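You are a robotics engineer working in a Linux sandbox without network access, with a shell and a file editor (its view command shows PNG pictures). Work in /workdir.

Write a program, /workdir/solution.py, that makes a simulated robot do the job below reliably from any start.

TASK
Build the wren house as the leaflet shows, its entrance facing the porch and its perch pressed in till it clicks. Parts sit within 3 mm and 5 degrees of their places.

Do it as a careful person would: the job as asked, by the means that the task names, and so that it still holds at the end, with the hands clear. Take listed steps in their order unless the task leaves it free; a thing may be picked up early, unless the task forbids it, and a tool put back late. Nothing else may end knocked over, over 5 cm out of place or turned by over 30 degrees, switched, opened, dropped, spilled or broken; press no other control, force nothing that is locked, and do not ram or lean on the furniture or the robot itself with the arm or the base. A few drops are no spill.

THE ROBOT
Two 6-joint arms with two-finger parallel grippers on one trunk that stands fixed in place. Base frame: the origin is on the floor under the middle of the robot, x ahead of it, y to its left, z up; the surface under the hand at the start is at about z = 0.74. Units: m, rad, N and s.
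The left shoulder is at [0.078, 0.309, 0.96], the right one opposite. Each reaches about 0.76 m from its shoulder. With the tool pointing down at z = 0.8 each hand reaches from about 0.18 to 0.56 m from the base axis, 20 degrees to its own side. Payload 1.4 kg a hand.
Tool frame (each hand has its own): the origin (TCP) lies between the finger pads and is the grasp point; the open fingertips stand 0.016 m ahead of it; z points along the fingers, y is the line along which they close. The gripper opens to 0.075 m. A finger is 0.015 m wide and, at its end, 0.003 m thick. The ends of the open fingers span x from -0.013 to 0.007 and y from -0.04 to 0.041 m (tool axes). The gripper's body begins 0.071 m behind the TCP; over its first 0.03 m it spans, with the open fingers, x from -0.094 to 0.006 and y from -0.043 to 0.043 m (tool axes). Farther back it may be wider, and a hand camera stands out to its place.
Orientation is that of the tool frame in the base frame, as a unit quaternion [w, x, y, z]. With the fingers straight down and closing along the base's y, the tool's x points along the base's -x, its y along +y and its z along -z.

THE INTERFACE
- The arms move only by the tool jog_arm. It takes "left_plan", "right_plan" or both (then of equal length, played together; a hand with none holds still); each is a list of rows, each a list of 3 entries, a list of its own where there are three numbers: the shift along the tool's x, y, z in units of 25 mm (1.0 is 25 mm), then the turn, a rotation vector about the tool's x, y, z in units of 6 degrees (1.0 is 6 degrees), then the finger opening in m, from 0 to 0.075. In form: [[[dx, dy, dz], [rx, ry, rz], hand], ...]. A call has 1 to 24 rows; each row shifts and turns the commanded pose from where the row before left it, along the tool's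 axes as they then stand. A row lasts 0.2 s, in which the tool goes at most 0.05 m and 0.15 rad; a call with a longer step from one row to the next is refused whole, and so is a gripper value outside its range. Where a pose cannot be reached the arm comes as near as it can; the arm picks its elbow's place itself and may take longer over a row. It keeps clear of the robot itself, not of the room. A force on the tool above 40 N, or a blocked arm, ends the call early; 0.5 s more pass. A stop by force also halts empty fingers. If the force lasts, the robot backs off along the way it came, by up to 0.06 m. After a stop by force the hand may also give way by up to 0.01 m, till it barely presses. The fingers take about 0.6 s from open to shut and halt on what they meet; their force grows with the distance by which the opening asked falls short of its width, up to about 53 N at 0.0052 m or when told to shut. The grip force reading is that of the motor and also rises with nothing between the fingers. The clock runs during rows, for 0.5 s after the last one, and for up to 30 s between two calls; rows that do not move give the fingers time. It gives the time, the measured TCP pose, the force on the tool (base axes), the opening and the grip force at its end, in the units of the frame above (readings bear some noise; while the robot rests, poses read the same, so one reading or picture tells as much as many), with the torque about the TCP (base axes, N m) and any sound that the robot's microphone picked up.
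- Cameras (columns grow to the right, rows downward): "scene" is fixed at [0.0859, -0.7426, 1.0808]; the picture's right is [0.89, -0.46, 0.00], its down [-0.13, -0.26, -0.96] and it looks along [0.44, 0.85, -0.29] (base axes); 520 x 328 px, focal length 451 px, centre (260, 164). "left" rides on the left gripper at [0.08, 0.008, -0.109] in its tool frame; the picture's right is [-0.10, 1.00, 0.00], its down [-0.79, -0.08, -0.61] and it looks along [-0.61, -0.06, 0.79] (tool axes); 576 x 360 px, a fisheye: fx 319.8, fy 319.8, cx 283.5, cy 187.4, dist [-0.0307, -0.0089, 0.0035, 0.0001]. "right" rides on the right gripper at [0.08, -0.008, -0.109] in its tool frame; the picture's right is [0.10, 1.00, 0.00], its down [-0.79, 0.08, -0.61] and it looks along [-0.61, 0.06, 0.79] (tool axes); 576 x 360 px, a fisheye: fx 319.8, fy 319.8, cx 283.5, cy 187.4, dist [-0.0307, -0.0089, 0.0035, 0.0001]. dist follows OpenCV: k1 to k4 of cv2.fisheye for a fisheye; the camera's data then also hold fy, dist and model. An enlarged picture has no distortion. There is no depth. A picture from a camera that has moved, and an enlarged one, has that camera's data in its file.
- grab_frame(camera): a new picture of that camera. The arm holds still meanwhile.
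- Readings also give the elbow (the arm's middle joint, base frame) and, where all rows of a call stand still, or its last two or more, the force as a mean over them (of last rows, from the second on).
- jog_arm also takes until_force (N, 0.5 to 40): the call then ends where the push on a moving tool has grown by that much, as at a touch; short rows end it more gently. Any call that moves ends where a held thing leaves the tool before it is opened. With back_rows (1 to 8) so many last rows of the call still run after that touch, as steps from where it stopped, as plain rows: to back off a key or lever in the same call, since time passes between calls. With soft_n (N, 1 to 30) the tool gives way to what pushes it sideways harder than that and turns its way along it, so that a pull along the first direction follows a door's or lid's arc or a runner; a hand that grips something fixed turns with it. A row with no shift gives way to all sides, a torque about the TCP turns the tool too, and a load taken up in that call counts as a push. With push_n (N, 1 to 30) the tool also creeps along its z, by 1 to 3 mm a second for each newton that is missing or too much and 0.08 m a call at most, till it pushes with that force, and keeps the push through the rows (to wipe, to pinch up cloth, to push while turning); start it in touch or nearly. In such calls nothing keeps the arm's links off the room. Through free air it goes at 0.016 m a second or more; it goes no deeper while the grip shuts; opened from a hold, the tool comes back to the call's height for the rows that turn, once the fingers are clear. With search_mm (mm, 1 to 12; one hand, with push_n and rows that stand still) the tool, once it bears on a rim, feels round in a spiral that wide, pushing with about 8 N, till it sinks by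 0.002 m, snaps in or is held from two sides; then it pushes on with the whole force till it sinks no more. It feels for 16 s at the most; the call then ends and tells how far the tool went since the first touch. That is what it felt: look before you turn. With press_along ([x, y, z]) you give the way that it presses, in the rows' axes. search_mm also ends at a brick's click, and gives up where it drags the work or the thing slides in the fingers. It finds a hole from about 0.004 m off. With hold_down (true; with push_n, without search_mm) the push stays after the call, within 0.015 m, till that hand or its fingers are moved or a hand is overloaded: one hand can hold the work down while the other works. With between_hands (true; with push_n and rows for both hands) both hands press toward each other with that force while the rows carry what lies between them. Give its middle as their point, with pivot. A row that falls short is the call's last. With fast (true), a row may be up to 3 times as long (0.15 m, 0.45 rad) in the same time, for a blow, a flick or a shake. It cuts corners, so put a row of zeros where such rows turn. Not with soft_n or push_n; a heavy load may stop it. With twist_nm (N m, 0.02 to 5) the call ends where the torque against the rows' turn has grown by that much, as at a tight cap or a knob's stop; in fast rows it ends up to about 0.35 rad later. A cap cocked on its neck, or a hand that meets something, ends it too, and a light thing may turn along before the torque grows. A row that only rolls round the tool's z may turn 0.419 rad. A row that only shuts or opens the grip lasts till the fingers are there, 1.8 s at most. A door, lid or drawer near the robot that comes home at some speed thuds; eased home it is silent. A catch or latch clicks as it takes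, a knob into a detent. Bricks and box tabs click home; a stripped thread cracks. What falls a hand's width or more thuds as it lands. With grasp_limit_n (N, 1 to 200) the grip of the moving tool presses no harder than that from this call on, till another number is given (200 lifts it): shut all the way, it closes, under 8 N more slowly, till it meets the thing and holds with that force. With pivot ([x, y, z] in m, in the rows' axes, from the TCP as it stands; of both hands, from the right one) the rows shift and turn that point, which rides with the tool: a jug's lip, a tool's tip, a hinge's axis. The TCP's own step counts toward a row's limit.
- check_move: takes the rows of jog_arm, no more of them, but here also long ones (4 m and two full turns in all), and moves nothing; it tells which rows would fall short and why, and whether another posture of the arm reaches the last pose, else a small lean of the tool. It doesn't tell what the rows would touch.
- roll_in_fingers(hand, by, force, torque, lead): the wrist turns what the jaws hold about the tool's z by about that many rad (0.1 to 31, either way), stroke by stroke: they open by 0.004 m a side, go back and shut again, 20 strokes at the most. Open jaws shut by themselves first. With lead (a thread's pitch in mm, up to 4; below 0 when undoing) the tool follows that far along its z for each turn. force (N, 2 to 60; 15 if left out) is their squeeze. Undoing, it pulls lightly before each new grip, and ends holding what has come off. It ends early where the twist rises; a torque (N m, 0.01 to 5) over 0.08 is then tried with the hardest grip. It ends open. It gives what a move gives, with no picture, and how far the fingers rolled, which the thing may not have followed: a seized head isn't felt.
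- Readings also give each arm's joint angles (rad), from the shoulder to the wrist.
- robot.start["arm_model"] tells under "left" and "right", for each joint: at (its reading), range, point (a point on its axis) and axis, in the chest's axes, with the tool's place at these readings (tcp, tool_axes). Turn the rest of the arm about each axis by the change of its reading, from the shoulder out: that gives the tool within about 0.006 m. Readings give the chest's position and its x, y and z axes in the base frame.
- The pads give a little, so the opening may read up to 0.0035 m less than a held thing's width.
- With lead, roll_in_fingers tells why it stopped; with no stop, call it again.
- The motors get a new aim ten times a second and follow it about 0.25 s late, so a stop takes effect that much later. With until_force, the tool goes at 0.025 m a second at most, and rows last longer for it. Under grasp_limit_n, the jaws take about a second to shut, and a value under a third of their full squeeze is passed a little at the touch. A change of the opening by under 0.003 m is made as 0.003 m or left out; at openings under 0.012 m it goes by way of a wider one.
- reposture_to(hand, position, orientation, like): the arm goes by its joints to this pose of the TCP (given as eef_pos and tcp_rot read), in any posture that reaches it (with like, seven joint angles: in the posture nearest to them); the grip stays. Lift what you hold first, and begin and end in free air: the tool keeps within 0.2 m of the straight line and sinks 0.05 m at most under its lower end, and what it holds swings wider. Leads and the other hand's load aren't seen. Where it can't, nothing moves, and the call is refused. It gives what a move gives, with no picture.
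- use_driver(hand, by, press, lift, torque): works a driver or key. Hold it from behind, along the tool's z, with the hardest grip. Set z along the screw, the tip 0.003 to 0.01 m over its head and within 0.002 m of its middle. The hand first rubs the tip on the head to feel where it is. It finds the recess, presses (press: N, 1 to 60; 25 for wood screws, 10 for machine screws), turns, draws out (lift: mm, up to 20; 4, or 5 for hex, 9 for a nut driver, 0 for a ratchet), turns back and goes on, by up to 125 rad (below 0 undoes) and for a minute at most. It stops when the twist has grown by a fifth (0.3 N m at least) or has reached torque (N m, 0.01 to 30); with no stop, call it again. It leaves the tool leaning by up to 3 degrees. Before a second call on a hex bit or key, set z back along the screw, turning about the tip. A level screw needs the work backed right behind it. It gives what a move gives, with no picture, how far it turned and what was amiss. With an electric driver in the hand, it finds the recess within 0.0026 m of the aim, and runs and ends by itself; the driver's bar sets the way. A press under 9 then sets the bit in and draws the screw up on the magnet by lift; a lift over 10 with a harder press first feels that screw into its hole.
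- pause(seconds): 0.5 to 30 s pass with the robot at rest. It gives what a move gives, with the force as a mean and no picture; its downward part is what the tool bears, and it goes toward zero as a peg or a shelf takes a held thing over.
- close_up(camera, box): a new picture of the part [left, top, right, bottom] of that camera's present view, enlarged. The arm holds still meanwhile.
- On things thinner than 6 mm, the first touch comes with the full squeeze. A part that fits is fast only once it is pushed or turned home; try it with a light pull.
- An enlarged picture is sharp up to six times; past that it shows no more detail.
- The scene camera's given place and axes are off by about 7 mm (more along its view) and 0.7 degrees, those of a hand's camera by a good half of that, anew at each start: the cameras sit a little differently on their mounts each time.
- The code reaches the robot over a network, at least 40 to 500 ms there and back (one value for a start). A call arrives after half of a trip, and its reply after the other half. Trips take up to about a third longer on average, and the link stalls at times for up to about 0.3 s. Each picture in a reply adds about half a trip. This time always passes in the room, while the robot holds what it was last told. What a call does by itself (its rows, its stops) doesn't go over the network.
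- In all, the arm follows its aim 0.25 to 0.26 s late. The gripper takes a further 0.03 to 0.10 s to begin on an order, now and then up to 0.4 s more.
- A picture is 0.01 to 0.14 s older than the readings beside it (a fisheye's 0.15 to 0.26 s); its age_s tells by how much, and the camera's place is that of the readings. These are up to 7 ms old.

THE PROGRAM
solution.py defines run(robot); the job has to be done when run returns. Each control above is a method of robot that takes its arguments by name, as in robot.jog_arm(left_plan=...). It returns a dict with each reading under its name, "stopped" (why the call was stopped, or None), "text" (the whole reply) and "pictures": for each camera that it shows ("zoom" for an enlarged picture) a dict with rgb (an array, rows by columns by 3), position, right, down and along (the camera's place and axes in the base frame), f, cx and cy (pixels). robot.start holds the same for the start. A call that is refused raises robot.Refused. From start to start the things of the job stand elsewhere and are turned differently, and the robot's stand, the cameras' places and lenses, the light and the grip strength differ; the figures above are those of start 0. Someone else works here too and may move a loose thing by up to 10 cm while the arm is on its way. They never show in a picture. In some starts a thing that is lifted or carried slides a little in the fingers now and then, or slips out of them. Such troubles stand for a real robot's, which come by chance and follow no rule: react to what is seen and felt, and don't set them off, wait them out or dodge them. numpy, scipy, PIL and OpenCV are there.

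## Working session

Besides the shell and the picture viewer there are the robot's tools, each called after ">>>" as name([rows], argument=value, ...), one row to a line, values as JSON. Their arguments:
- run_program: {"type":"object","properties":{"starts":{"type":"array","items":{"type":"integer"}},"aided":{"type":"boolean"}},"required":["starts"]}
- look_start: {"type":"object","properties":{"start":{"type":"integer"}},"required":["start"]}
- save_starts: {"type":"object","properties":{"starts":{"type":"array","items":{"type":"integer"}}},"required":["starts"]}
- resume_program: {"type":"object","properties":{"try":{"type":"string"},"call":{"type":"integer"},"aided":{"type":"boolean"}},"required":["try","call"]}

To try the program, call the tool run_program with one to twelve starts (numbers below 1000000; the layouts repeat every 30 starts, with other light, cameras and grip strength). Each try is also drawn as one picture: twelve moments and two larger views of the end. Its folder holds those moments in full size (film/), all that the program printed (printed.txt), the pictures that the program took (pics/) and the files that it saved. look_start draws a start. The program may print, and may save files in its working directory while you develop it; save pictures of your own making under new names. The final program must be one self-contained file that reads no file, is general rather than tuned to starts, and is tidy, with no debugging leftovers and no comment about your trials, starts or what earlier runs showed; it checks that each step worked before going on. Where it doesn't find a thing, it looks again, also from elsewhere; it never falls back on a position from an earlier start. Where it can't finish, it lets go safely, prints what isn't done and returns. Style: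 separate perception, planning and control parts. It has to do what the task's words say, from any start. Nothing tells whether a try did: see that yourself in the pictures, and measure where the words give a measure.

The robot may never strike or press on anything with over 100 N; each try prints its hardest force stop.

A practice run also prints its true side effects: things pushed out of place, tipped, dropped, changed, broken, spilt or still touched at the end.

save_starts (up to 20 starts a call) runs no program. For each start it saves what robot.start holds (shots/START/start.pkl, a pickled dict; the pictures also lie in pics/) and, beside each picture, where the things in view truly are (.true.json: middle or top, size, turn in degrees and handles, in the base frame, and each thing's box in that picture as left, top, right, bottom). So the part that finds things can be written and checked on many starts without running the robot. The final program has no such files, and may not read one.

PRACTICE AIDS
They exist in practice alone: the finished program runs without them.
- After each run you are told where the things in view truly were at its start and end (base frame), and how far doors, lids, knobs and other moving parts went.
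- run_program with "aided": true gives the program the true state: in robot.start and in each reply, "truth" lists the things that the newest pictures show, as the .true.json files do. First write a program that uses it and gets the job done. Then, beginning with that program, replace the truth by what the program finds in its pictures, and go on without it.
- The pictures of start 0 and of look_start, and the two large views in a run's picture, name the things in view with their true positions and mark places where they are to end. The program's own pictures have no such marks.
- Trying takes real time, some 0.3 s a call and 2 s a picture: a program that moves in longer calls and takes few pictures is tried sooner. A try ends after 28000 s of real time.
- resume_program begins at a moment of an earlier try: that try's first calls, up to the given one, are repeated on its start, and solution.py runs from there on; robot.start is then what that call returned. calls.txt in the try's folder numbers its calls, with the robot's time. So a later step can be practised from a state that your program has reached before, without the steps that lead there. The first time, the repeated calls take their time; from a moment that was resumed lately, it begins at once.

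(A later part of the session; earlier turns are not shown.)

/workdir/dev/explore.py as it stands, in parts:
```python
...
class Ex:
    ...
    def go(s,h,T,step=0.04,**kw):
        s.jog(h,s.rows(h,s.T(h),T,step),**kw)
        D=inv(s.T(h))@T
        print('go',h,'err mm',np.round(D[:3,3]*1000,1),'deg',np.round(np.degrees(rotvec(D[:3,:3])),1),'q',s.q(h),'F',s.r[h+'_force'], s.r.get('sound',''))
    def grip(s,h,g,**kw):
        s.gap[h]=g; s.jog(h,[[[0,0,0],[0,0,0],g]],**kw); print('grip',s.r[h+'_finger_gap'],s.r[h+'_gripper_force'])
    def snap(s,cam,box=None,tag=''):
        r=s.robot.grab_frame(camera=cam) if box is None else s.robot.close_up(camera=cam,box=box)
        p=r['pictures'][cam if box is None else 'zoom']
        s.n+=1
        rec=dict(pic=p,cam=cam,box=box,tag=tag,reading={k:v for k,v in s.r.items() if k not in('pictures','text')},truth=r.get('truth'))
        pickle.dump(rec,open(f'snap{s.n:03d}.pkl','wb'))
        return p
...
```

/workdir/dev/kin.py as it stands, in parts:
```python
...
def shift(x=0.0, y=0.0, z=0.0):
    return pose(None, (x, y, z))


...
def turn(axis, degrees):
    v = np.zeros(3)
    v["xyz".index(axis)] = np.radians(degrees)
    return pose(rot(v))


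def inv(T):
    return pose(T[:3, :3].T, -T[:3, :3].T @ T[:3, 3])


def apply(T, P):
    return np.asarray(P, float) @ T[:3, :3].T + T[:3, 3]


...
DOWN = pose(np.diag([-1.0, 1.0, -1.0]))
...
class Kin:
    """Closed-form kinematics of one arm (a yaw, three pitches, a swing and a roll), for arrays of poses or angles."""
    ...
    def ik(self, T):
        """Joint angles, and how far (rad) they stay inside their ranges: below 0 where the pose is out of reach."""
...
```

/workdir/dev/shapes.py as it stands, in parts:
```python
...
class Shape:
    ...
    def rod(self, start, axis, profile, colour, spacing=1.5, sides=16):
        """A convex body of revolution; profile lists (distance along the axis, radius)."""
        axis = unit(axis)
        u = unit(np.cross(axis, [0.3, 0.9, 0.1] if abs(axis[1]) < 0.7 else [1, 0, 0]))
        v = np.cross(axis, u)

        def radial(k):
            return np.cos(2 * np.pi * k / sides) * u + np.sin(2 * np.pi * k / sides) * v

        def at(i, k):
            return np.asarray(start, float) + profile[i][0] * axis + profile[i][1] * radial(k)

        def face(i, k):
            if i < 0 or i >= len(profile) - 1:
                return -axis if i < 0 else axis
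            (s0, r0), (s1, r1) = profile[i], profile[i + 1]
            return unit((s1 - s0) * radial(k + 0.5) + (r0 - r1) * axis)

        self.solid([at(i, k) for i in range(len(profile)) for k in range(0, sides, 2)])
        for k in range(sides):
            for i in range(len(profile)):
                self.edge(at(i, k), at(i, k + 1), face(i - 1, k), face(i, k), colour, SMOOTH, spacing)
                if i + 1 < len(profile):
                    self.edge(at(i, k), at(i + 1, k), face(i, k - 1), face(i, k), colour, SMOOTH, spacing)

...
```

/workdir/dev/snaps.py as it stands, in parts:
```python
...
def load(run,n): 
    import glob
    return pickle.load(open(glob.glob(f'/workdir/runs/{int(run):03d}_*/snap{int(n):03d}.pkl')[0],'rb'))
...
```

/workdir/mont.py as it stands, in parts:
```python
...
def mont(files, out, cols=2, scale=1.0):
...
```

View /tmp/m.png

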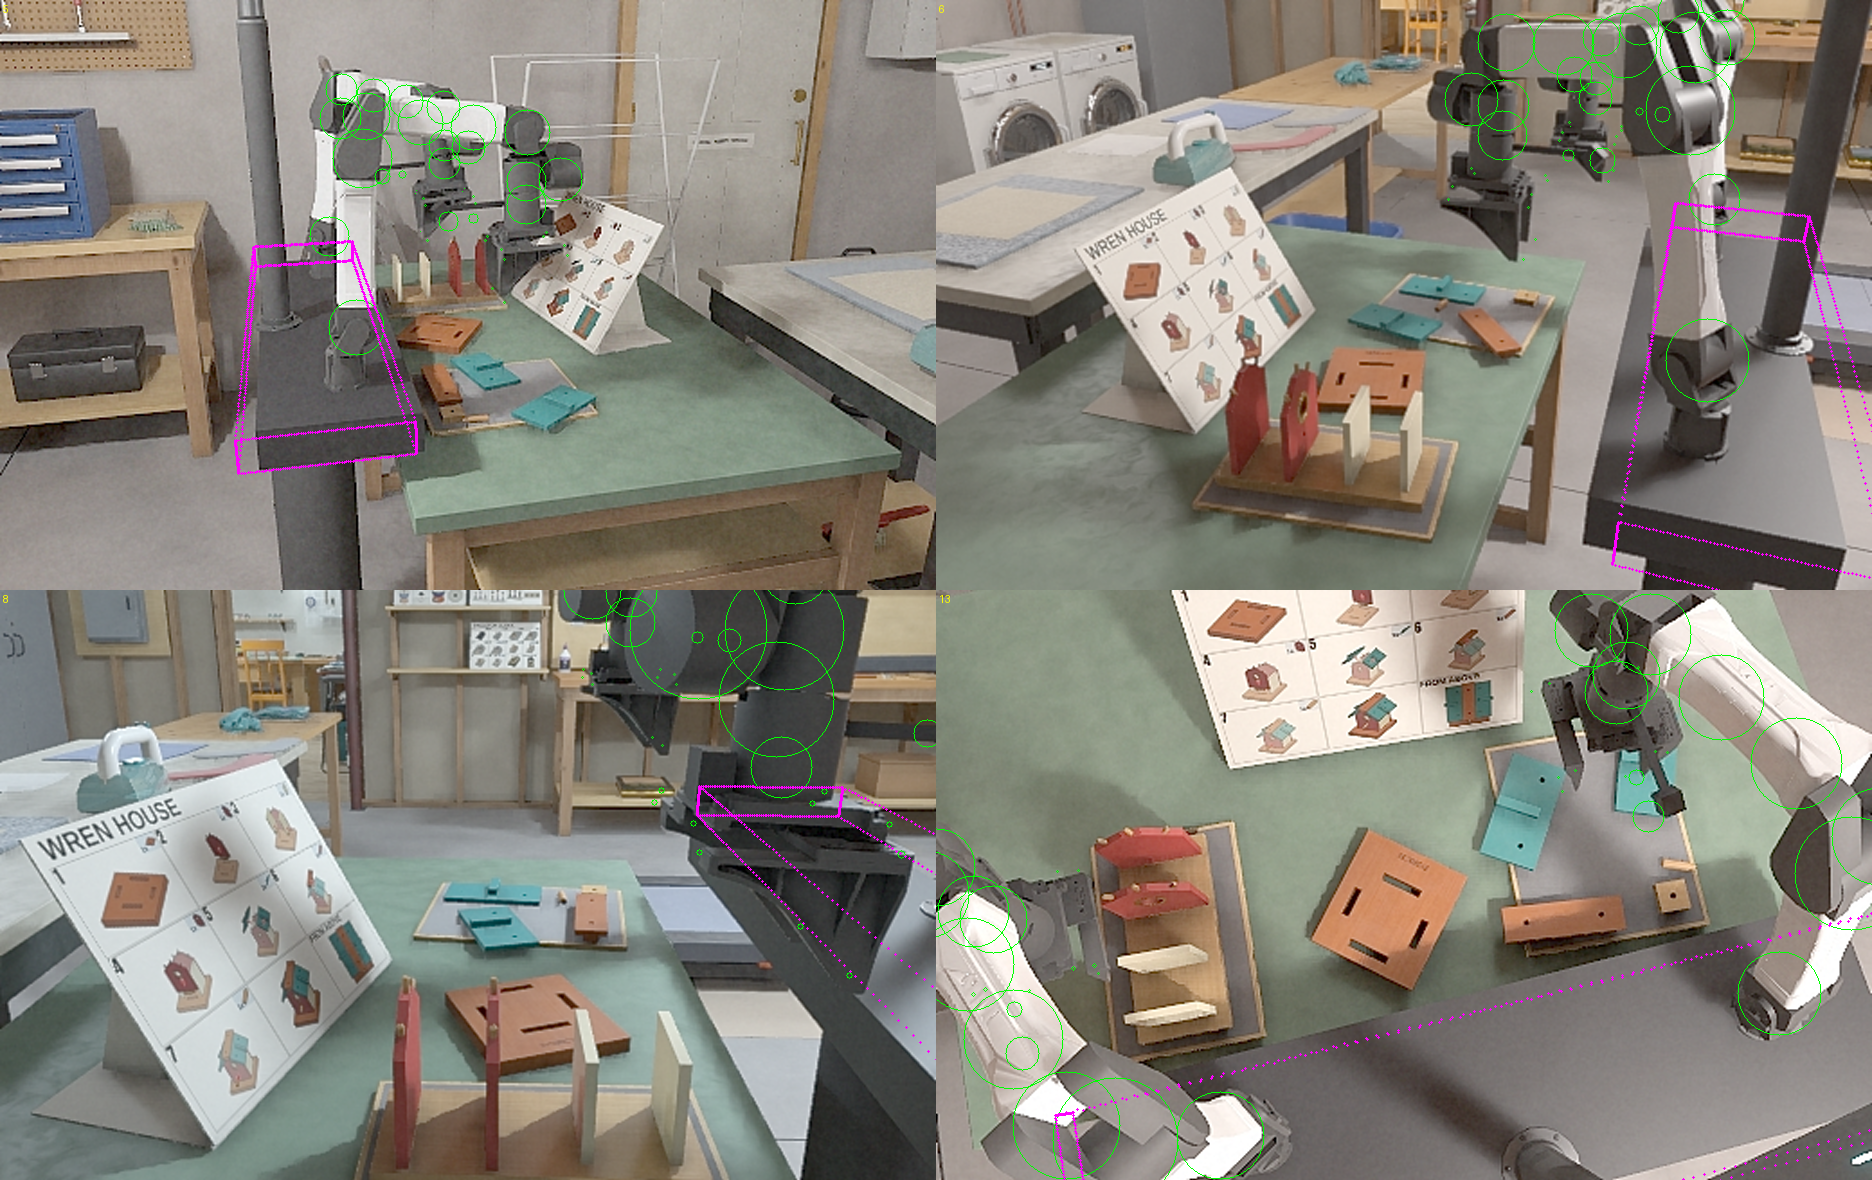

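```bash
cd /workdir; cat > solution.py <<'E'
import sys; sys.path.insert(0,'/workdir/dev')
from explore import *
def run(robot):
    sys.stdout=open('log.txt','w')
    e=Ex(robot)
    def D(x,y,z,yaw=0,pitch=0): return shift(x,y,z)@turn('z',yaw)@DOWN@turn('y',pitch)
    h='right'
    e.go(h,D(0.40,-0.1,0.9,30)); e.grip(h,0.0)
    e.go(h,D(0.565,-0.06,0.85,30,-15)); e.go(h,D(0.565,-0.06,0.768,30,-15)); e.go(h,D(0.565,-0.06,0.768,30,-15))
    e.go(h,D(0.40,-0.05,0.768,30,-15),step=0.008); e.snap(h)
    e.go(h,D(0.42,-0.06,0.9,30,-15))
    e.go(h,D(0.3,-0.2,0.95,0))
    e.go('left',D(0.3,0.05,0.90,-45,-40))
    e.go(h,D(0.42,-0.16,0.92,0)); e.grip(h,0.04); e.snap('left'); e.snap('left',[138,0,438,300])
    print({k:v for k,v in e.r.items() if k!='pictures'})
    sys.stdout.flush()
E
```

```text
(no output)
```

>>> run_program(starts=[1])

```text
start 1: the program ran to its end; ended at 19 s after 14 calls; force stops 0; side effects: none; picture: runs/011_start1/film.png
truly, at the start (base frame, m): wren house floor middle [0.454, -0.018, 0.749], turned 101.0 degrees; plain gable middle [0.495, 0.239, 0.828], turned -100.0 degrees; entrance gable middle [0.426, 0.251, 0.828], turned -100.0 degrees; wren house wall middle [0.352, 0.264, 0.803], turned -100.0 degrees; roof panel middle [0.451, -0.229, 0.759], turned -95.0 degrees; wren house wall middle [0.283, 0.277, 0.803], turned -100.0 degrees; roof panel middle [0.481, -0.355, 0.759], turned -116.0 degrees; ridge beam middle [0.295, -0.24, 0.758], turned -5.0 degrees; perch middle [0.347, -0.282, 0.755], turned 144.0 degrees; roof parts board middle [0.391, -0.283, 0.751], turned -95.0 degrees; slotted wall board middle [0.387, 0.258, 0.752], turned -100.0 degrees
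truly, at the end (base frame, m): wren house floor middle [0.343, 0.015, 0.749], turned 65.0 degrees; plain gable middle [0.495, 0.239, 0.828], turned -100.0 degrees; entrance gable middle [0.426, 0.251, 0.828], turned -100.0 degrees; wren house wall middle [0.352, 0.264, 0.803], turned -100.0 degrees; roof panel middle [0.451, -0.229, 0.759], turned -95.0 degrees; wren house wall middle [0.283, 0.277, 0.803], turned -100.0 degrees; roof panel middle [0.481, -0.355, 0.759], turned -116.0 degrees; ridge beam middle [0.295, -0.24, 0.758], turned -5.0 degrees; perch middle [0.347, -0.282, 0.755], turned 144.0 degrees; roof parts board middle [0.391, -0.283, 0.751], turned -95.0 degrees; slotted wall board middle [0.387, 0.258, 0.752], turned -100.0 degrees; wren house leaflet middle [0.696, 0.109, 0.873], turned -84.0 degrees
```

```bash
cd /workdir/dev; cat ../runs/011_start1/log.txt | cut -c1-1500; python3 - <<'E'
import pickle,glob,numpy as np,snaps
ims=[pickle.load(open(f,'rb'))['pic']['rgb'] for f in sorted(glob.glob('/workdir/runs/011_start1/snap*.pkl'))]
ims=[(255*(i/255)**0.6).astype(np.uint8) for i in ims]
for f in ('/workdir/runs/010_start2/snap015.pkl','/workdir/runs/010_start8/snap015.pkl','/workdir/runs/010_start2/snap018.pkl'): ims.append(pickle.load(open(f,'rb'))['pic']['rgb'])
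snaps.mont(ims,'/tmp/m.png',3)
E
```

```text
go right err mm [ 0.4 -0.9 -0. ] deg [0.1 0.1 0. ] q [0.532 0.684 1.222 1.232 1.569 0.009] F [-2.5, -1.9, -0.2] 
grip 0.0 41.1
go right err mm [-33.3  -7.7  18.8] deg [-0.3 -2.9 -0.1] q [ 0.456  1.267  0.278  1.388  1.562 -0.063] F [-0.5, 0.6, 0.4] 
go right err mm [-6.2 -2.9 22.7] deg [-0.3 -0.7 -0.1] q [ 0.449  1.377  0.349  1.166  1.555 -0.072] F [-1.9, -0.5, 0.7] 
go right err mm [-4.7 -2.2 12.4] deg [-0.1 -0.2  0.2] q [ 0.447  1.414  0.314  1.155  1.553 -0.077] F [-1.7, -0.1, 1.4] 
go right err mm [ 9.8  4.  -2.1] deg [-1.   2.   0.5] q [0.632 0.735 1.684 0.429 1.62  0.094] F [4.0, 0.3, 3.4] 
go right err mm [-7.1 -1.  -3.5] deg [ 0.9 -1.9 -0.7] q [0.583 0.586 1.388 0.939 1.567 0.07 ] F [-0.5, 0.6, 0.1] 
go right err mm [3.5 0.1 0.8] deg [ 0.2 -0.1  0.6] q [0.333 0.131 1.803 1.21  1.566 0.323] F [1.3, 1.2, 0.5] 
go left err mm [-0.5 -0.3  0.9] deg [-0.1 -0.2  0.1] q [ 0.808 -0.08   2.342  0.187  1.585  0.021] F [-0.5, 1.0, -0.4] 
go right err mm [-1.2 -0.4  1.5] deg [0.3 0.2 0.1] q [0.335 0.621 1.241 1.274 1.567 0.332] F [0.6, 0.0, 2.0] 
grip 0.0399 0.1
{'stopped': None, 'text': "time: 19.0\nleft_eef_pos: [0.2992, 0.0505, 0.9001]\nleft_tcp_rot: [0.313, 0.36, 0.869, -0.131]\nleft_force: [-0.2, 0.6, -0.2]\nleft_mean force: [-0.29, 0.59, -0.09]\nleft_torque: [-0.01, 0.02, -0.03]\nleft_finger_gap: 0.0749\nleft_gripper_force: 0.0\nleft_joint angles: [0.81, -0.079, 0.0, 2.342, 0.185, 1.585, 0.021]\nleft_elbow: [0.0591, 0.301, 1.2231]\nright_eef_pos: [0.4184, -0.1595, 0.9208]\nright_tcp_rot: [0.002, 0.0, 1.0, 0.003]\nright_force: [-0.1, 0.1, -0.1]\nright_mean force: [-0.01, 0.16, 0.38]\nright_torque: [0.03, -0.01, -0.01]\nright_finger_gap: 0.0399\nright_gripper_force: 0.1\nright_joint angles: [0.335, 0.62, 0.0, 1.244, 1.272, 1.567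, 0.335]\nright_elbow: [0.2241, -0.2432, 1.175]\nright joints allow a turn about the tool's z of: [1.745, -2.443]\nchest position: [-0.0, -0.0001, 0.9601]\nchest axes: [[1.0, 0.0, 0.0], [0.0, 1.0, 0.0], [0.0, 0.0, 1.0]]", 'time': 19.0, 'left_eef_pos': [0.2992, 0.0505, 0.9001], 'left_tcp_rot': [0.313, 0.36, 0.869, -0.131], 'left_force': [-0.2, 0.6, -0.2], 'left_mean force': [-0.29, 0.59, -0.09], 'left_torque': [-0.01, 0.02, -0.03], 'left_finger_gap': 0.0749, 'left_gripper_force': 0.0, 'left_joint angles': [0.81, -0.079, 0.0, 2.342, 0.185, 1.585, 0.021], 'left_elbow': [0.0591, 0.301, 1.2231], 'right_eef_pos': [0.4184, -0.1595, 0.9208], 'right_tcp_rot': [0.002, 0.0, 1.0, 0.003], 'right_force': [-0.1, 0.1, -0.1], 'right_mean force': [-0.01, 0.16, 0.38], 'right_torque': [0.03, -0.01, -0.01], 'right_finger_gap':
```

View /tmp/m.png

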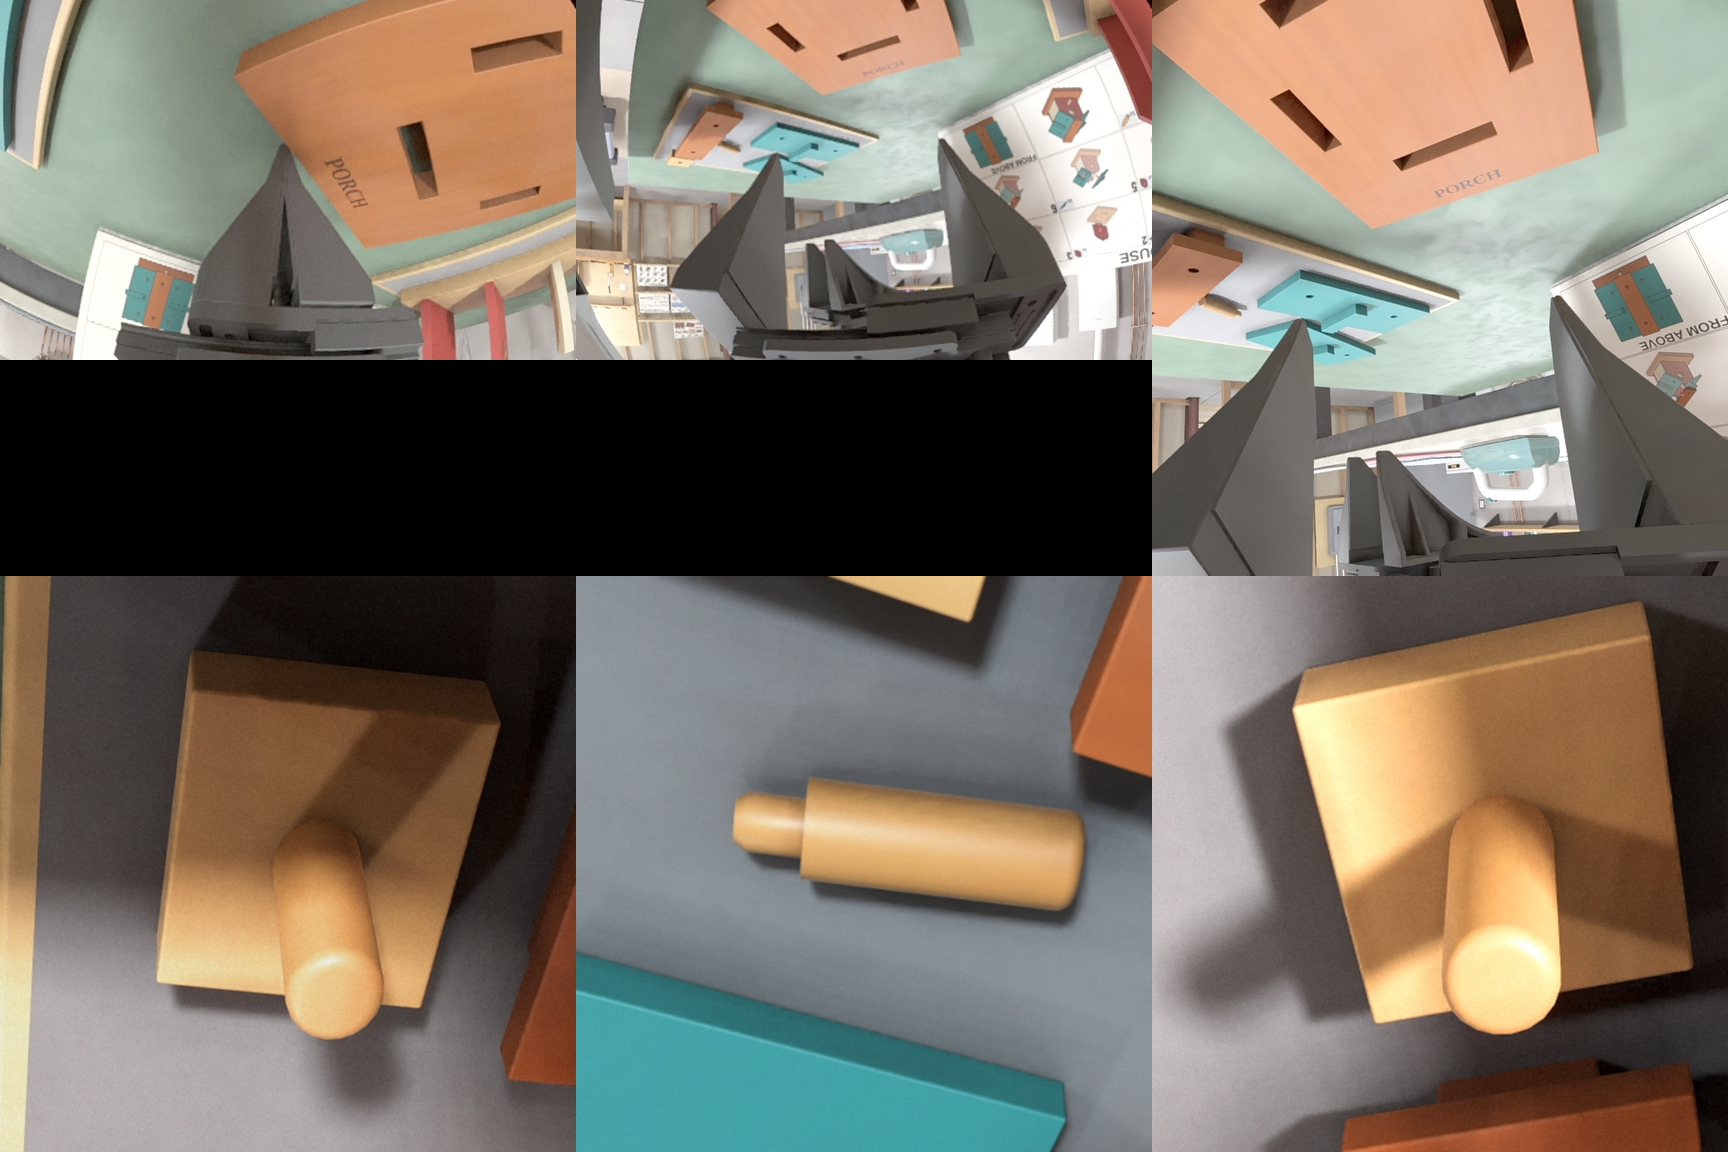

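```bash
cd /workdir/dev
python3 - <<'E'
import pickle,numpy as np
from kin import *
np.set_printoptions(precision=2,suppress=True,linewidth=200)
L=pickle.load(open('layouts.pkl','rb'))
st=pickle.load(open('/workdir/shots/0/start.pkl','rb')); K=Kin(st,'left')
print(np.degrees(K.lo),np.degrees(K.hi))
for s in range(30):
    R=[t for t in L[s] if t['name']=='slotted wall board'][0]; W=shift(*R['centre'])@turn('z',R['yaw'])
    offs=[(t['name'][:5],np.round(apply(inv(W),t['centre'])[:2]*1e3).tolist(),t['yaw']-R['yaw']) for t in L[s] if 'gable' in t['name'] or t['name']=='wren house wall']
    g=[t for t in L[s] if t['name']=='plain gable'][0]; P=shift(g['centre'][0],g['centre'][1],0.765)@turn('z',g['yaw'])
    out=[]
    for beta in (0,4,8):
        best=[]
        for t in range(-100,101,5):
            for flip in (0,180):
                a=np.radians(t)
                for x0,z0 in ((0,113),(np.sign(t)*-25,100),(np.sign(t)*-45,80),(np.sign(t)*-45,50)):
                    if z0<100 and abs(t)<40: continue
                    G=turn('x',-beta*-1)@shift(x0*1e-3,0,z0*1e-3)@turn('y',-t)@DOWN@turn('z',flip)
                    G=shift(x0*1e-3,0,z0*1e-3)@turn('x',beta)@turn('y',-t)@DOWN@turn('z',flip)
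                    m=K.ik(np.array([P@G,shift(0,0,0.018)@P@G]))[1].min()
                    best.append((round(np.degrees(m)),t,flip,int(x0),z0))
        out.append(max(best))
    print(s,g['centre'][:2],g['yaw'],out, sorted(offs,key=lambda o:o[1][1]) if s<6 or s>26 else '')
E
```

```text
[-148.  -88.    2.  -88.    2. -118.] [173. 118. 175.  88. 178. 118.]
0 [0.549, 0.353] -86.0 [(8, 0, 0, 0, 100), (17, 0, 0, 0, 100), (25, 5, 0, -25, 100)] [('wren ', [1.0, -105.0], 0.0), ('wren ', [1.0, -35.0], 0.0), ('entra', [-0.0, 40.0], 0.0), ('plain', [-1.0, 110.0], 0.0)]
1 [0.495, 0.239] -100.0 [(20, 5, 0, -25, 100), (27, 5, 0, -25, 100), (33, 0, 180, 0, 100)] [('wren ', [-1.0, -106.0], 0.0), ('wren ', [0.0, -36.0], 0.0), ('entra', [0.0, 40.0], 0.0), ('plain', [-0.0, 110.0], 0.0)]
2 [0.448, 0.349] -82.0 [(27, 5, 0, -25, 100), (33, 0, 180, 0, 100), (38, 5, 180, -25, 100)] [('wren ', [0.0, -105.0], 0.0), ('wren ', [0.0, -34.0], 0.0), ('entra', [-0.0, 40.0], 0.0), ('plain', [0.0, 110.0], 0.0)]
3 [0.602, 0.29] -90.0 [(-29, 10, 0, -25, 100), (-14, 10, 0, -25, 100), (1, 10, 0, -25, 100)] [('wren ', [0.0, -105.0], 0.0), ('wren ', [0.0, -35.0], 0.0), ('entra', [0.0, 40.0], 0.0), ('plain', [0.0, 110.0], 0.0)]
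4 [0.447, 0.341] -97.0 [(36, -40, 0, 45, 50), (41, -40, 0, 45, 50), (46, -40, 0, 45, 50)] [('wren ', [-0.0, -106.0], 0.0), ('wren ', [0.0, -35.0], 0.0), ('entra', [0.0, 39.0], 0.0), ('plain', [1.0, 110.0], 0.0)]
5 [0.452, 0.39] -90.0 [(34, -40, 0, 45, 50), (40, -40, 0, 45, 50), (45, -40, 0, 45, 50)] [('wren ', [-0.0, -105.0], 0.0), ('wren ', [0.0, -35.0], 0.0), ('entra', [0.0, 40.0], 0.0), ('plain', [0.0, 110.0], 0.0)]
6 [0.601, 0.359] -83.0 [(-31, 10, 0, -25, 100), (-16, 10, 0, -25, 100), (-1, 10, 0, -25, 100)] 
7 [0.449, 0.358] -103.0 [(40, -45, 180, 0, 113), (43, -35, 180, 0, 113), (46, -30, 180, 0, 113)] 
8 [0.552, 0.29] -90.0 [(7, 5, 0, -25, 100), (17, 5, 0, -25, 100), (25, 10, 0, -25, 100)] 
9 [0.447, 0.227] -95.0 [(27, 15, 180, -25, 100), (33, 10, 180, -25, 100), (38, 15, 180, -25, 100)] 
10 [0.602, 0.44] -90.0 [(-12, -40, 180, 45, 50), (2, -40, 180, 45, 50), (16, -40, 180, 45, 50)] 
11 [0.55, 0.325] -90.0 [(8, 0, 0, 0, 100), (18, 0, 0, 0, 100), (26, 0, 0, 0, 100)] 
12 [0.552, 0.24] -90.0 [(12, 40, 0, -45, 50), (19, 40, 0, -45, 50), (26, 20, 0, -25, 100)] 
13 [0.447, 0.375] -93.0 [(36, -40, 0, 45, 50), (42, -40, 0, 45, 50), (46, -40, 0, 45, 50)] 
14 [0.548, 0.347] -90.0 [(11, -40, 180, 45, 50), (18, 0, 0, 0, 100), (26, 0, 0, 0, 100)] 
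15 [0.498, 0.351] -92.0 [(24, -40, 0, 45, 50), (29, -10, 0, 25, 100), (35, -10, 180, 25, 100)] 
16 [0.552, 0.39] -90.0 [(17, -40, 180, 45, 50), (24, -40, 180, 45, 50), (29, -40, 0, 45, 50)] 
17 [0.448, 0.344] -91.0 [(28, -5, 0, 25, 100), (34, -10, 180, 25, 100), (39, -20, 0, 25, 100)] 
18 [0.551, 0.306] -88.0 [(8, 0, 180, 0, 100), (17, 5, 0, -25, 100), (25, 10, 0, -25, 100)] 
19 [0.499, 0.335] -96.0 [(27, -40, 0, 45, 50), (32, -40, 0, 45, 50), (38, -40, 0, 45, 50)] 
20 [0.449, 0.276] -93.0 [(27, 5, 0, -25, 100), (33, 0, 180, 0, 100), (38, 5, 180, -25, 100)] 
21 [0.552, 0.34] -90.0 [(8, 0, 0, 0, 100), (17, 0, 0, 0, 100), (25, 0, 0, 0, 100)] 
22 [0.599, 0.418] -88.0 [(-17, -40, 180, 45, 50), (-3, -40, 180, 45, 50), (11, -40, 180, 45, 50)] 
23 [0.551, 0.352] -93.0 [(16, -40, 180, 45, 50), (22, -40, 180, 45, 50), (28, -15, 0, 25, 100)] 
24 [0.548, 0.284] -93.0 [(9, 0, 0, 0, 100), (18, 0, 0, 0, 100), (26, 5, 0, -25, 100)] 
25 [0.452, 0.39] -90.0 [(34, -40, 0, 45, 50), (40, -40, 0, 45, 50), (45, -40, 0, 45, 50)] 
26 [0.45, 0.403] -88.0 [(34, -40, 0, 45, 50), (39, -40, 0, 45, 50), (45, -40, 0, 45, 50)] 
27 [0.551, 0.284] -94.0 [(8, 0, 0, 0, 100), (17, 5, 0, -25, 100), (25, 5, 0, -25, 100)] [('wren ', [-1.0, -105.0], 0.0), ('wren ', [0.0, -35.0], 0.0), ('entra', [0.0, 40.0], 0.0), ('plain', [1.0, 110.0], 0.0)]
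28 [0.552, 0.47] -89.0 [(27, -60, 0, 0, 113), (33, -40, 180, 45, 50), (37, -50, 180, 0, 113)] [('wren ', [0.0, -105.0], 0.0), ('wren ', [0.0, -35.0], 0.0), ('entra', [-0.0, 40.0], 0.0), ('plain', [-0.0, 110.0], 0.0)]
29 [0.549, 0.302] -87.0 [(9, 0, 180, 0, 100), (18, 5, 0, -25, 100), (26, 10, 0, -25, 100)] [('wren ', [0.0, -105.0], 0.0), ('wren ', [0.0, -35.0], 0.0), ('entra', [0.0, 40.0], 0.0), ('plain', [-0.0, 110.0], 0.0)]
```

```bash
mkdir -p /workdir/src; cd /workdir/src; cat ../shots/0/pics/000_left.json; echo; cat > a_geometry.py <<'E'
import cv2
import numpy as np
from scipy.ndimage import gaussian_filter1d
from scipy.spatial import ConvexHull
from scipy.spatial.transform import Rotation

# ======================================================================================================================
# Geometry. Poses are 4 x 4 matrices in metres; a twist is a shift followed by a rotation vector.
# ======================================================================================================================

MM = 0.001
HANDS = ("left", "right")
SAME = np.eye(4)


def unit(v):
    v = np.asarray(v, float)
    return v / np.linalg.norm(v, axis=-1, keepdims=True)


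def pose(R=None, p=None):
    T = np.eye(4)
    if R is not None:
        T[:3, :3] = R
    if p is not None:
        T[:3, 3] = p
    return T


def shift(x=0.0, y=0.0, z=0.0):
    """A shift, given in mm."""
    return pose(None, (x * MM, y * MM, z * MM))


def turn(axis, degrees):
    return pose(spin("xyz".index(axis), np.radians(degrees)))


def spin(axis, angles):
    """Rotation matrices about the axis 0, 1 or 2, for an angle or an array of them."""
    c, s = np.cos(angles), np.sin(angles)
    i, j = (axis + 1) % 3, (axis + 2) % 3
    R = np.zeros(np.shape(angles) + (3, 3))
    R[..., axis, axis], R[..., i, i], R[..., j, j], R[..., j, i], R[..., i, j] = 1, c, c, s, -s
    return R


def rot(v):
    """The rotation matrix of a rotation vector."""
    angle = float(np.sqrt(v[0] * v[0] + v[1] * v[1] + v[2] * v[2]))
    if angle < 1e-12:
        return np.eye(3)
    x, y, z = v[0] / angle, v[1] / angle, v[2] / angle
    K = np.array([[0, -z, y], [z, 0, -x], [-y, x, 0]])
    return np.eye(3) + np.sin(angle) * K + (1 - np.cos(angle)) * K @ K


def rotvec(R):
    w = np.array([R[2, 1] - R[1, 2], R[0, 2] - R[2, 0], R[1, 0] - R[0, 1]]) / 2
    s, c = np.linalg.norm(w), (R[0, 0] + R[1, 1] + R[2, 2] - 1) / 2
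    if c < -0.95:
        return Rotation.from_matrix(R[:3, :3]).as_rotvec()
    return w if s < 1e-9 else w * np.arctan2(s, c) / s


def twist(x):
    return pose(rot(x[3:]), x[:3])


def twist_of(T):
    return np.r_[T[:3, 3], rotvec(T)]


def inv(T):
    return np.linalg.inv(T)


def apply(T, points):
    return np.asarray(points, float) @ np.swapaxes(T[..., :3, :3], -1, -2) + (T[:3, 3] if T.ndim == 2 else T[..., None, :3, 3])


def apart(A, B):
    """How many mm and degrees lie between two poses."""
    x = twist_of(inv(A) @ B)
    return np.linalg.norm(x[:3]) / MM, np.degrees(np.linalg.norm(x[3:]))


def between(A, B, count):
    """So many poses along the straight way from A to B, the last of them B."""
    x = twist_of(inv(A) @ B)
    return np.array([A @ twist(x * k / count) for k in range(1, count + 1)])


def doubt(mm, degrees):
    """The covariance of a pose that is known to so many mm and degrees (one figure, or one for each axis)."""
    return np.diag(np.r_[np.broadcast_to(mm, 3) * MM, np.radians(np.broadcast_to(degrees, 3))] ** 2.0)


def carry_over(T):
    """The matrix that turns a small twist of a frame into the twist of the frame at T in it."""
    R, p = T[:3, :3].T, T[:3, 3]
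    return np.block([[R, R @ np.cross(np.eye(3), p).T], [np.zeros((3, 3)), R]])


DOWN = turn("y", 180)
E
cat > b_parts.py <<'E'
from a_geometry import *

# ======================================================================================================================
# Models of the kit and of the hand, drawn in mm
# ======================================================================================================================

COLOURS = ["orange", "red", "cream", "teal", "wood", "dark", "grey", "paper"]
SHARP, SMOOTH, RIM = 0, 1, 2


def rect(x0, x1, y0, y1):
    return [(x0, y0), (x1, y0), (x1, y1), (x0, y1)]


class Shape:
    """A thing as convex solids, which hide and collide, and as points along its edges, which are seen."""

    def __init__(self, name, colour):
        self.name, self.main_colour = name, colour
        self.solids, self.corners, self._rows = [], [], []

    def solid(self, points):
        points = np.asarray(points, float) * MM
        self.solids.append(np.unique(np.round(ConvexHull(points).equations, 6), axis=0))
        self.corners.append(points)

    def box(self, x0, x1, y0, y1, z0, z1):
        self.solid([(x, y, z) for x, y in rect(x0, x1, y0, y1) for z in (z0, z1)])
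        return self

    def edge(self, a, b, n1, n2, colour=None, kind=SHARP, spacing=3.0):
        """The edge from a to b between the faces with the normals n1 and n2."""
        a, b = np.asarray(a, float), np.asarray(b, float)
        length = np.linalg.norm(b - a)
        count = max(1, round(length / spacing))
        for s in (np.arange(count) + 0.5) / count:
            self._rows.append(np.r_[(a + s * (b - a)) * MM, (b - a) / length, n1, n2, kind,
                                    COLOURS.index(colour or self.main_colour)])

    def prism(self, outline, lo, hi, axes, colour=None, skip=(), spacing=3.0):
        """outline runs anticlockwise in axes[0:2] and is drawn out along axes[2]. Faces in skip get no edges."""
        order = ["xyz".index(c) for c in axes]

        def at(u, v, w):
            p = np.zeros(3)
            p[order] = u, v, w
            return p

        self.solid([at(u, v, w) for u, v in outline for w in (lo, hi)])
        sides = list(zip(outline, outline[1:] + outline[:1]))
        normals = [unit(at(b[1] - a[1], a[0] - b[0], 0)) for a, b in sides]
        for i, (a, b) in enumerate(sides):
            following = (i + 1) % len(sides)
            for name, w, sign in (("lo", lo, -1), ("hi", hi, 1)):
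                if i not in skip and name not in skip:
                    self.edge(at(*a, w), at(*b, w), normals[i], at(0, 0, sign), colour, spacing=spacing)
            if i not in skip and following not in skip:
                self.edge(at(*b, lo), at(*b, hi), normals[i], normals[following], colour, spacing=0.4 * spacing)
        return self

    def rod(self, start, axis, profile, colour=None, spacing=1.5, sides=16):
        """A convex body of revolution; profile lists (distance along the axis, radius)."""
        axis = unit(axis)
        u = unit(np.cross(axis, [0, 1, 0] if abs(axis[1]) < 0.7 else [1, 0, 0]))
        v = np.cross(axis, u)

        def radial(k):
            return np.cos(2 * np.pi * k / sides) * u + np.sin(2 * np.pi * k / sides) * v

        def at(i, k):
            return np.asarray(start, float) + profile[i][0] * axis + profile[i][1] * radial(k)

        def face(i, k):
            if i < 0 or i >= len(profile) - 1:
                return -axis if i < 0 else axis
            (s0, r0), (s1, r1) = profile[i], profile[i + 1]
            return unit((s1 - s0) * radial(k + 0.5) + (r0 - r1) * axis)

        self.solid([at(i, k) for i in range(len(profile)) for k in range(0, sides, 2)])
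        for k in range(sides):
            for i in range(len(profile)):
                self.edge(at(i, k), at(i, k + 1), face(i - 1, k), face(i, k), colour, SMOOTH, spacing)
                if i + 1 < len(profile):
                    self.edge(at(i, k), at(i + 1, k), face(i, k - 1), face(i, k), colour, SMOOTH, spacing)
        return self

    def opening(self, loop, normal, spacing=2.0):
        """The rim of a slot in the face with this normal."""
        loop = np.asarray(loop, float)
        for a, b in zip(loop, np.roll(loop, -1, axis=0)):
            wall = unit(np.cross(normal, b - a))
            self.edge(a, b, normal, wall * np.sign(wall @ (loop.mean(0) - a)), None, RIM, spacing)

    def hole(self, centre, normal, radius, sides=16):
        u = unit(np.cross(normal, [1, 0, 0]))
        a = 2 * np.pi * np.arange(sides)[:, None] / sides
        ring = np.cos(a) * u + np.sin(a) * np.cross(normal, u)
        self.opening(centre + radius / np.cos(np.pi / sides) * ring, normal, 3.0)

    def done(self):
        rows = np.array(self._rows).reshape(-1, 14)
        self.points, self.along, self.n1, self.n2 = (rows[:, i:i + 3] for i in (0, 3, 6, 9))
        self.kind, self.colour = rows[:, 12].astype(int), rows[:, 13].astype(int)
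        every = np.vstack(self.corners)
        self.lo, self.hi = every.min(0), every.max(0)
        self.middle = (self.lo + self.hi) / 2
        self.radius = np.linalg.norm(every - self.middle, axis=1).max()
        self.skin = self.points[np.unique(np.round(self.points / (9 * MM)), axis=0, return_index=True)[1]]
        return self


SLOPE = 35.0
SLOPE_PEG = np.array([36.0, 95 + 19 * np.tan(np.radians(SLOPE))])
RIDGE = 95 + 43 * np.tan(np.radians(SLOPE))
TAB = 14.0
PERCH_HEIGHT = 36.0


def floor_shape():
    """The origin is on top, amid the four slots; the porch lies toward -y."""
    shape = Shape("floor", "orange").prism(rect(-75, 75, -100, 70), -18, 0, "xyz")
    for side in (-50, 50):
        shape.opening([(x, side + y, 0) for x, y in rect(-28.5, 28.5, -5.5, 5.5)], (0, 0, 1))
        shape.opening([(side + x, y, 0) for x, y in rect(-5.5, 5.5, -20.5, 20.5)], (0, 0, 1))
    return shape.done()


def add_tab(shape, half):
    shape.prism([(1.5 - half, -TAB), (half - 1.5, -TAB), (half, 1.5 - TAB), (half, 0), (-half, 0), (-half, 1.5 - TAB)],
                -5, 5, "xzy", "wood", skip=(3,))


def gable_shape(entrance):
    """The origin is amid the lower edge; the entrance's ring faces -y."""
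    shape = Shape("entrance gable" if entrance else "plain gable", "red")
    shape.prism([(-55, 0), (55, 0), (55, 95), (12, RIDGE), (-12, RIDGE), (-55, 95)], -5, 5, "xzy")
    add_tab(shape, 28)
    shape.rod((0, 0, RIDGE), (0, 0, 1), [(0, 3), (13, 3), (14, 2)], "wood")
    for side in (-1, 1):
        normal = (side * np.sin(np.radians(SLOPE)), 0, np.cos(np.radians(SLOPE)))
        shape.rod((side * SLOPE_PEG[0], 0, SLOPE_PEG[1]), normal, [(0, 3), (11, 3), (12, 2)], "wood")
    if entrance:
        shape.hole(np.array([0, -5, PERCH_HEIGHT]), (0, -1, 0), 3.7)
        shape.solid([(21 * np.cos(a), y, 75 + 21 * np.sin(a)) for a in np.arange(8) * np.pi / 4 for y in (-7, -5)])
    return shape.done()


def wall_shape():
    shape = Shape("wall", "cream").prism(rect(-44, 44, 0, 91), -5, 5, "xzy")
    add_tab(shape, 20)
    return shape.done()


def panel_shape():
    """The origin is amid the underside; +x runs up the roof."""
    shape = Shape("roof panel", "teal").prism(rect(-39, 39, -76, 76), 0, 8, "xyz")
    shape.prism(rect(-39, 21, -7, 7), 8, 20, "xyz", skip=("lo",), spacing=2)
    for y in (-50, 50):
        shape.hole(np.array([11, y, 8]), (0, 0, 1), 3.8)
    return shape.done()


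def beam_shape():
    shape = Shape("ridge beam", "orange").prism(rect(-23, 23, -80, 80), 10, 18, "xyz")
    shape.prism(rect(-9.5, 9.5, -79.5, 79.5), 0, 10, "xyz", skip=("hi",))
    for y in (-50, 50):
        shape.hole(np.array([0, y, 18]), (0, 0, 1), 3.85)
    return shape.done()


def perch_shape():
    """The origin is at the shoulder; the thin tip points along +x."""
    shape = Shape("perch", "wood").rod((0, 0, 0), (1, 0, 0), [(-36, 4.8), (-35.5, 5.6), (-34.3, 6), (0, 6)], spacing=1.0)
    return shape.rod((0, 0, 0), (1, 0, 0), [(0, 3.6), (7.5, 3.6), (9, 2.4)], spacing=0.7).done()


# A finger, from its tip to its root: z, the x of its back edge, and its thickness. Its front edge is at x = 6.
FINGER = np.array([(16, -5, 2.5), (12, -8.5, 3.1), (-8, -26.5, 6.6), (-14, -32, 7.9), (-25, -42, 12.3),
                   (-38, -61, 17.5), (-52, -82, 24.5), (-62, -95, 24.5)])


def hand_shape(gap):
    """The hand as its own camera sees it, in the tool's frame."""
    shape = Shape("hand", "dark").box(-94, 8, -50, 50, -101, -60)
    for side in (-1, 1):
        def at(x, thickness, z):
            return x, side * (gap / MM / 2 + thickness), z

        shape.solid([at(x, t, z) for z, back, thick in FINGER for x in (back, 6) for t in (0, thick)])
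        shape.edge(at(6, 2.92, 13), at(5.97, 6.64, -8), (1, 0, 0), (0, side, 3), spacing=1)
        shape.edge(at(6.46, 7.88, -14), at(6.85, 17.49, -38), (1, 0, 0), (0, side, 3), spacing=1)
        shape.edge(at(6, 0.7, 15.7), at(6, 1.9, 15.7), (1, 0, 0), (0, 0, 1), spacing=0.15)
    return shape.done()


FLOOR, PLAIN, ENTRANCE, WALL = floor_shape(), gable_shape(False), gable_shape(True), wall_shape()
PANEL, BEAM, PERCH = panel_shape(), beam_shape(), perch_shape()
BLOCK = Shape("perch block", "wood").prism(rect(-20, 20, -20, 20), 0, 14, "xyz", spacing=2).done()
TRAY = Shape("tray", "grey").prism(rect(-118, 118, -143, 143), -1, 0, "xyz", spacing=6).box(-125, 125, -150, 150, -9, -1).done()
RACK = Shape("rack", "wood").box(-65, 65, -135, 135, -25, 0).box(-100, 100, -150, 150, -25, -16).done()
LEAFLET = Shape("leaflet", "paper").prism([(0, 0), (3, 0), (155, 264), (152, 265)], -210, 210, "yzx", spacing=10).done()
STAND = Shape("stand", "dark").box(-80, 160, -490, 490, 835, 892).box(-70, 15, -45, 45, 890, 1600).done()

BENCH, TRAY_TOP, RACK_TOP = 740.0, 749.0, 765.0

# Where the parts go, in the floor's frame
PLACES = {
    PLAIN: [shift(0, 50, 0)],
    WALL: [shift(x, 0, 0) @ turn("z", 90) for x in (-50, 50)],
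    ENTRANCE: [shift(0, -50, 0)],
    PANEL: [turn("z", a) @ shift(-SLOPE_PEG[0], 0, SLOPE_PEG[1]) @ turn("y", -SLOPE) @ shift(-11) for a in (0, 180)],
    BEAM: [shift(0, 0, RIDGE)],
    PERCH: [shift(0, -55, PERCH_HEIGHT) @ turn("z", 90)],
}
LEAFLET_ORDER = [PLAIN, WALL, WALL, ENTRANCE, PANEL, PANEL, BEAM, PERCH]

# The turns after which a part looks and fits as before
HALF_TURN = np.array([SAME, turn("z", 180)])
LIKE_TURNS = {FLOOR: SAME[None], PLAIN: HALF_TURN, ENTRANCE: SAME[None], WALL: HALF_TURN, PANEL: SAME[None],
              BEAM: HALF_TURN, PERCH: np.array([turn("x", a) for a in range(0, 360, 15)])}

# The way in which a part goes into its place, in its own frame, and how many mm of it are guided
WAYS = {PLAIN: ((0, 0, -1), TAB), ENTRANCE: ((0, 0, -1), TAB), WALL: ((0, 0, -1), TAB), PANEL: ((0, 0, -1), 12.0),
        BEAM: ((0, 0, -1), 14.0), PERCH: ((1, 0, 0), 9.0)}
E
python3 -c "
import time;t=time.time()
from b_parts import *
print(time.time()-t,[(s.name,len(s.points),len(s.skin)) for s in (FLOOR,PLAIN,WALL,PANEL,BEAM,PERCH,TRAY)])
print(PLACES[PANEL][0], apply(PLACES[PANEL][0],[0.011,0.05,0]))
x=np.array([1,2,3,4,5,6])*1e-6;T=shift(10,200,30)@turn('x',30)@turn('z',50); print(twist_of(inv(T)@twist(x)@T),carry_over(T)@x)
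"
```

```text
{"position": [0.1944, 0.4465, 1.068], "right": [0.0921, 0.9957, 0.0045], "down": [0.7905, -0.0759, 0.6077], "along": [0.6056, -0.0524, -0.794], "f": 319.8, "cx": 283.5, "cy": 187.4, "fy": 319.8, "dist": [-0.0307, -0.0089, 0.0035, 0.0001], "model": "fisheye", "age_s": 0.181}
0.36124515533447266 [('floor', 728, 192), ('plain gable', 982, 142), ('wall', 344, 102), ('roof panel', 502, 122), ('ridge beam', 482, 140), ('perch', 1008, 26), ('tray', 352, 116)]
[[ 0.81915204  0.         -0.57357644 -0.04501067]
 [ 0.          1.          0.          0.        ]
 [ 0.57357644  0.          0.81915204  0.1019946 ]
 [ 0.          0.          0.          1.        ]] [-0.036       0.05        0.10830394]
[2.69121621e-06 2.32346621e-06 2.27759976e-06 8.18635351e-06
 1.64753705e-06 2.69615242e-06] [2.69121701e-06 2.32346956e-06 2.27759526e-06 8.18635351e-06
 1.64753705e-06 2.69615242e-06]
```

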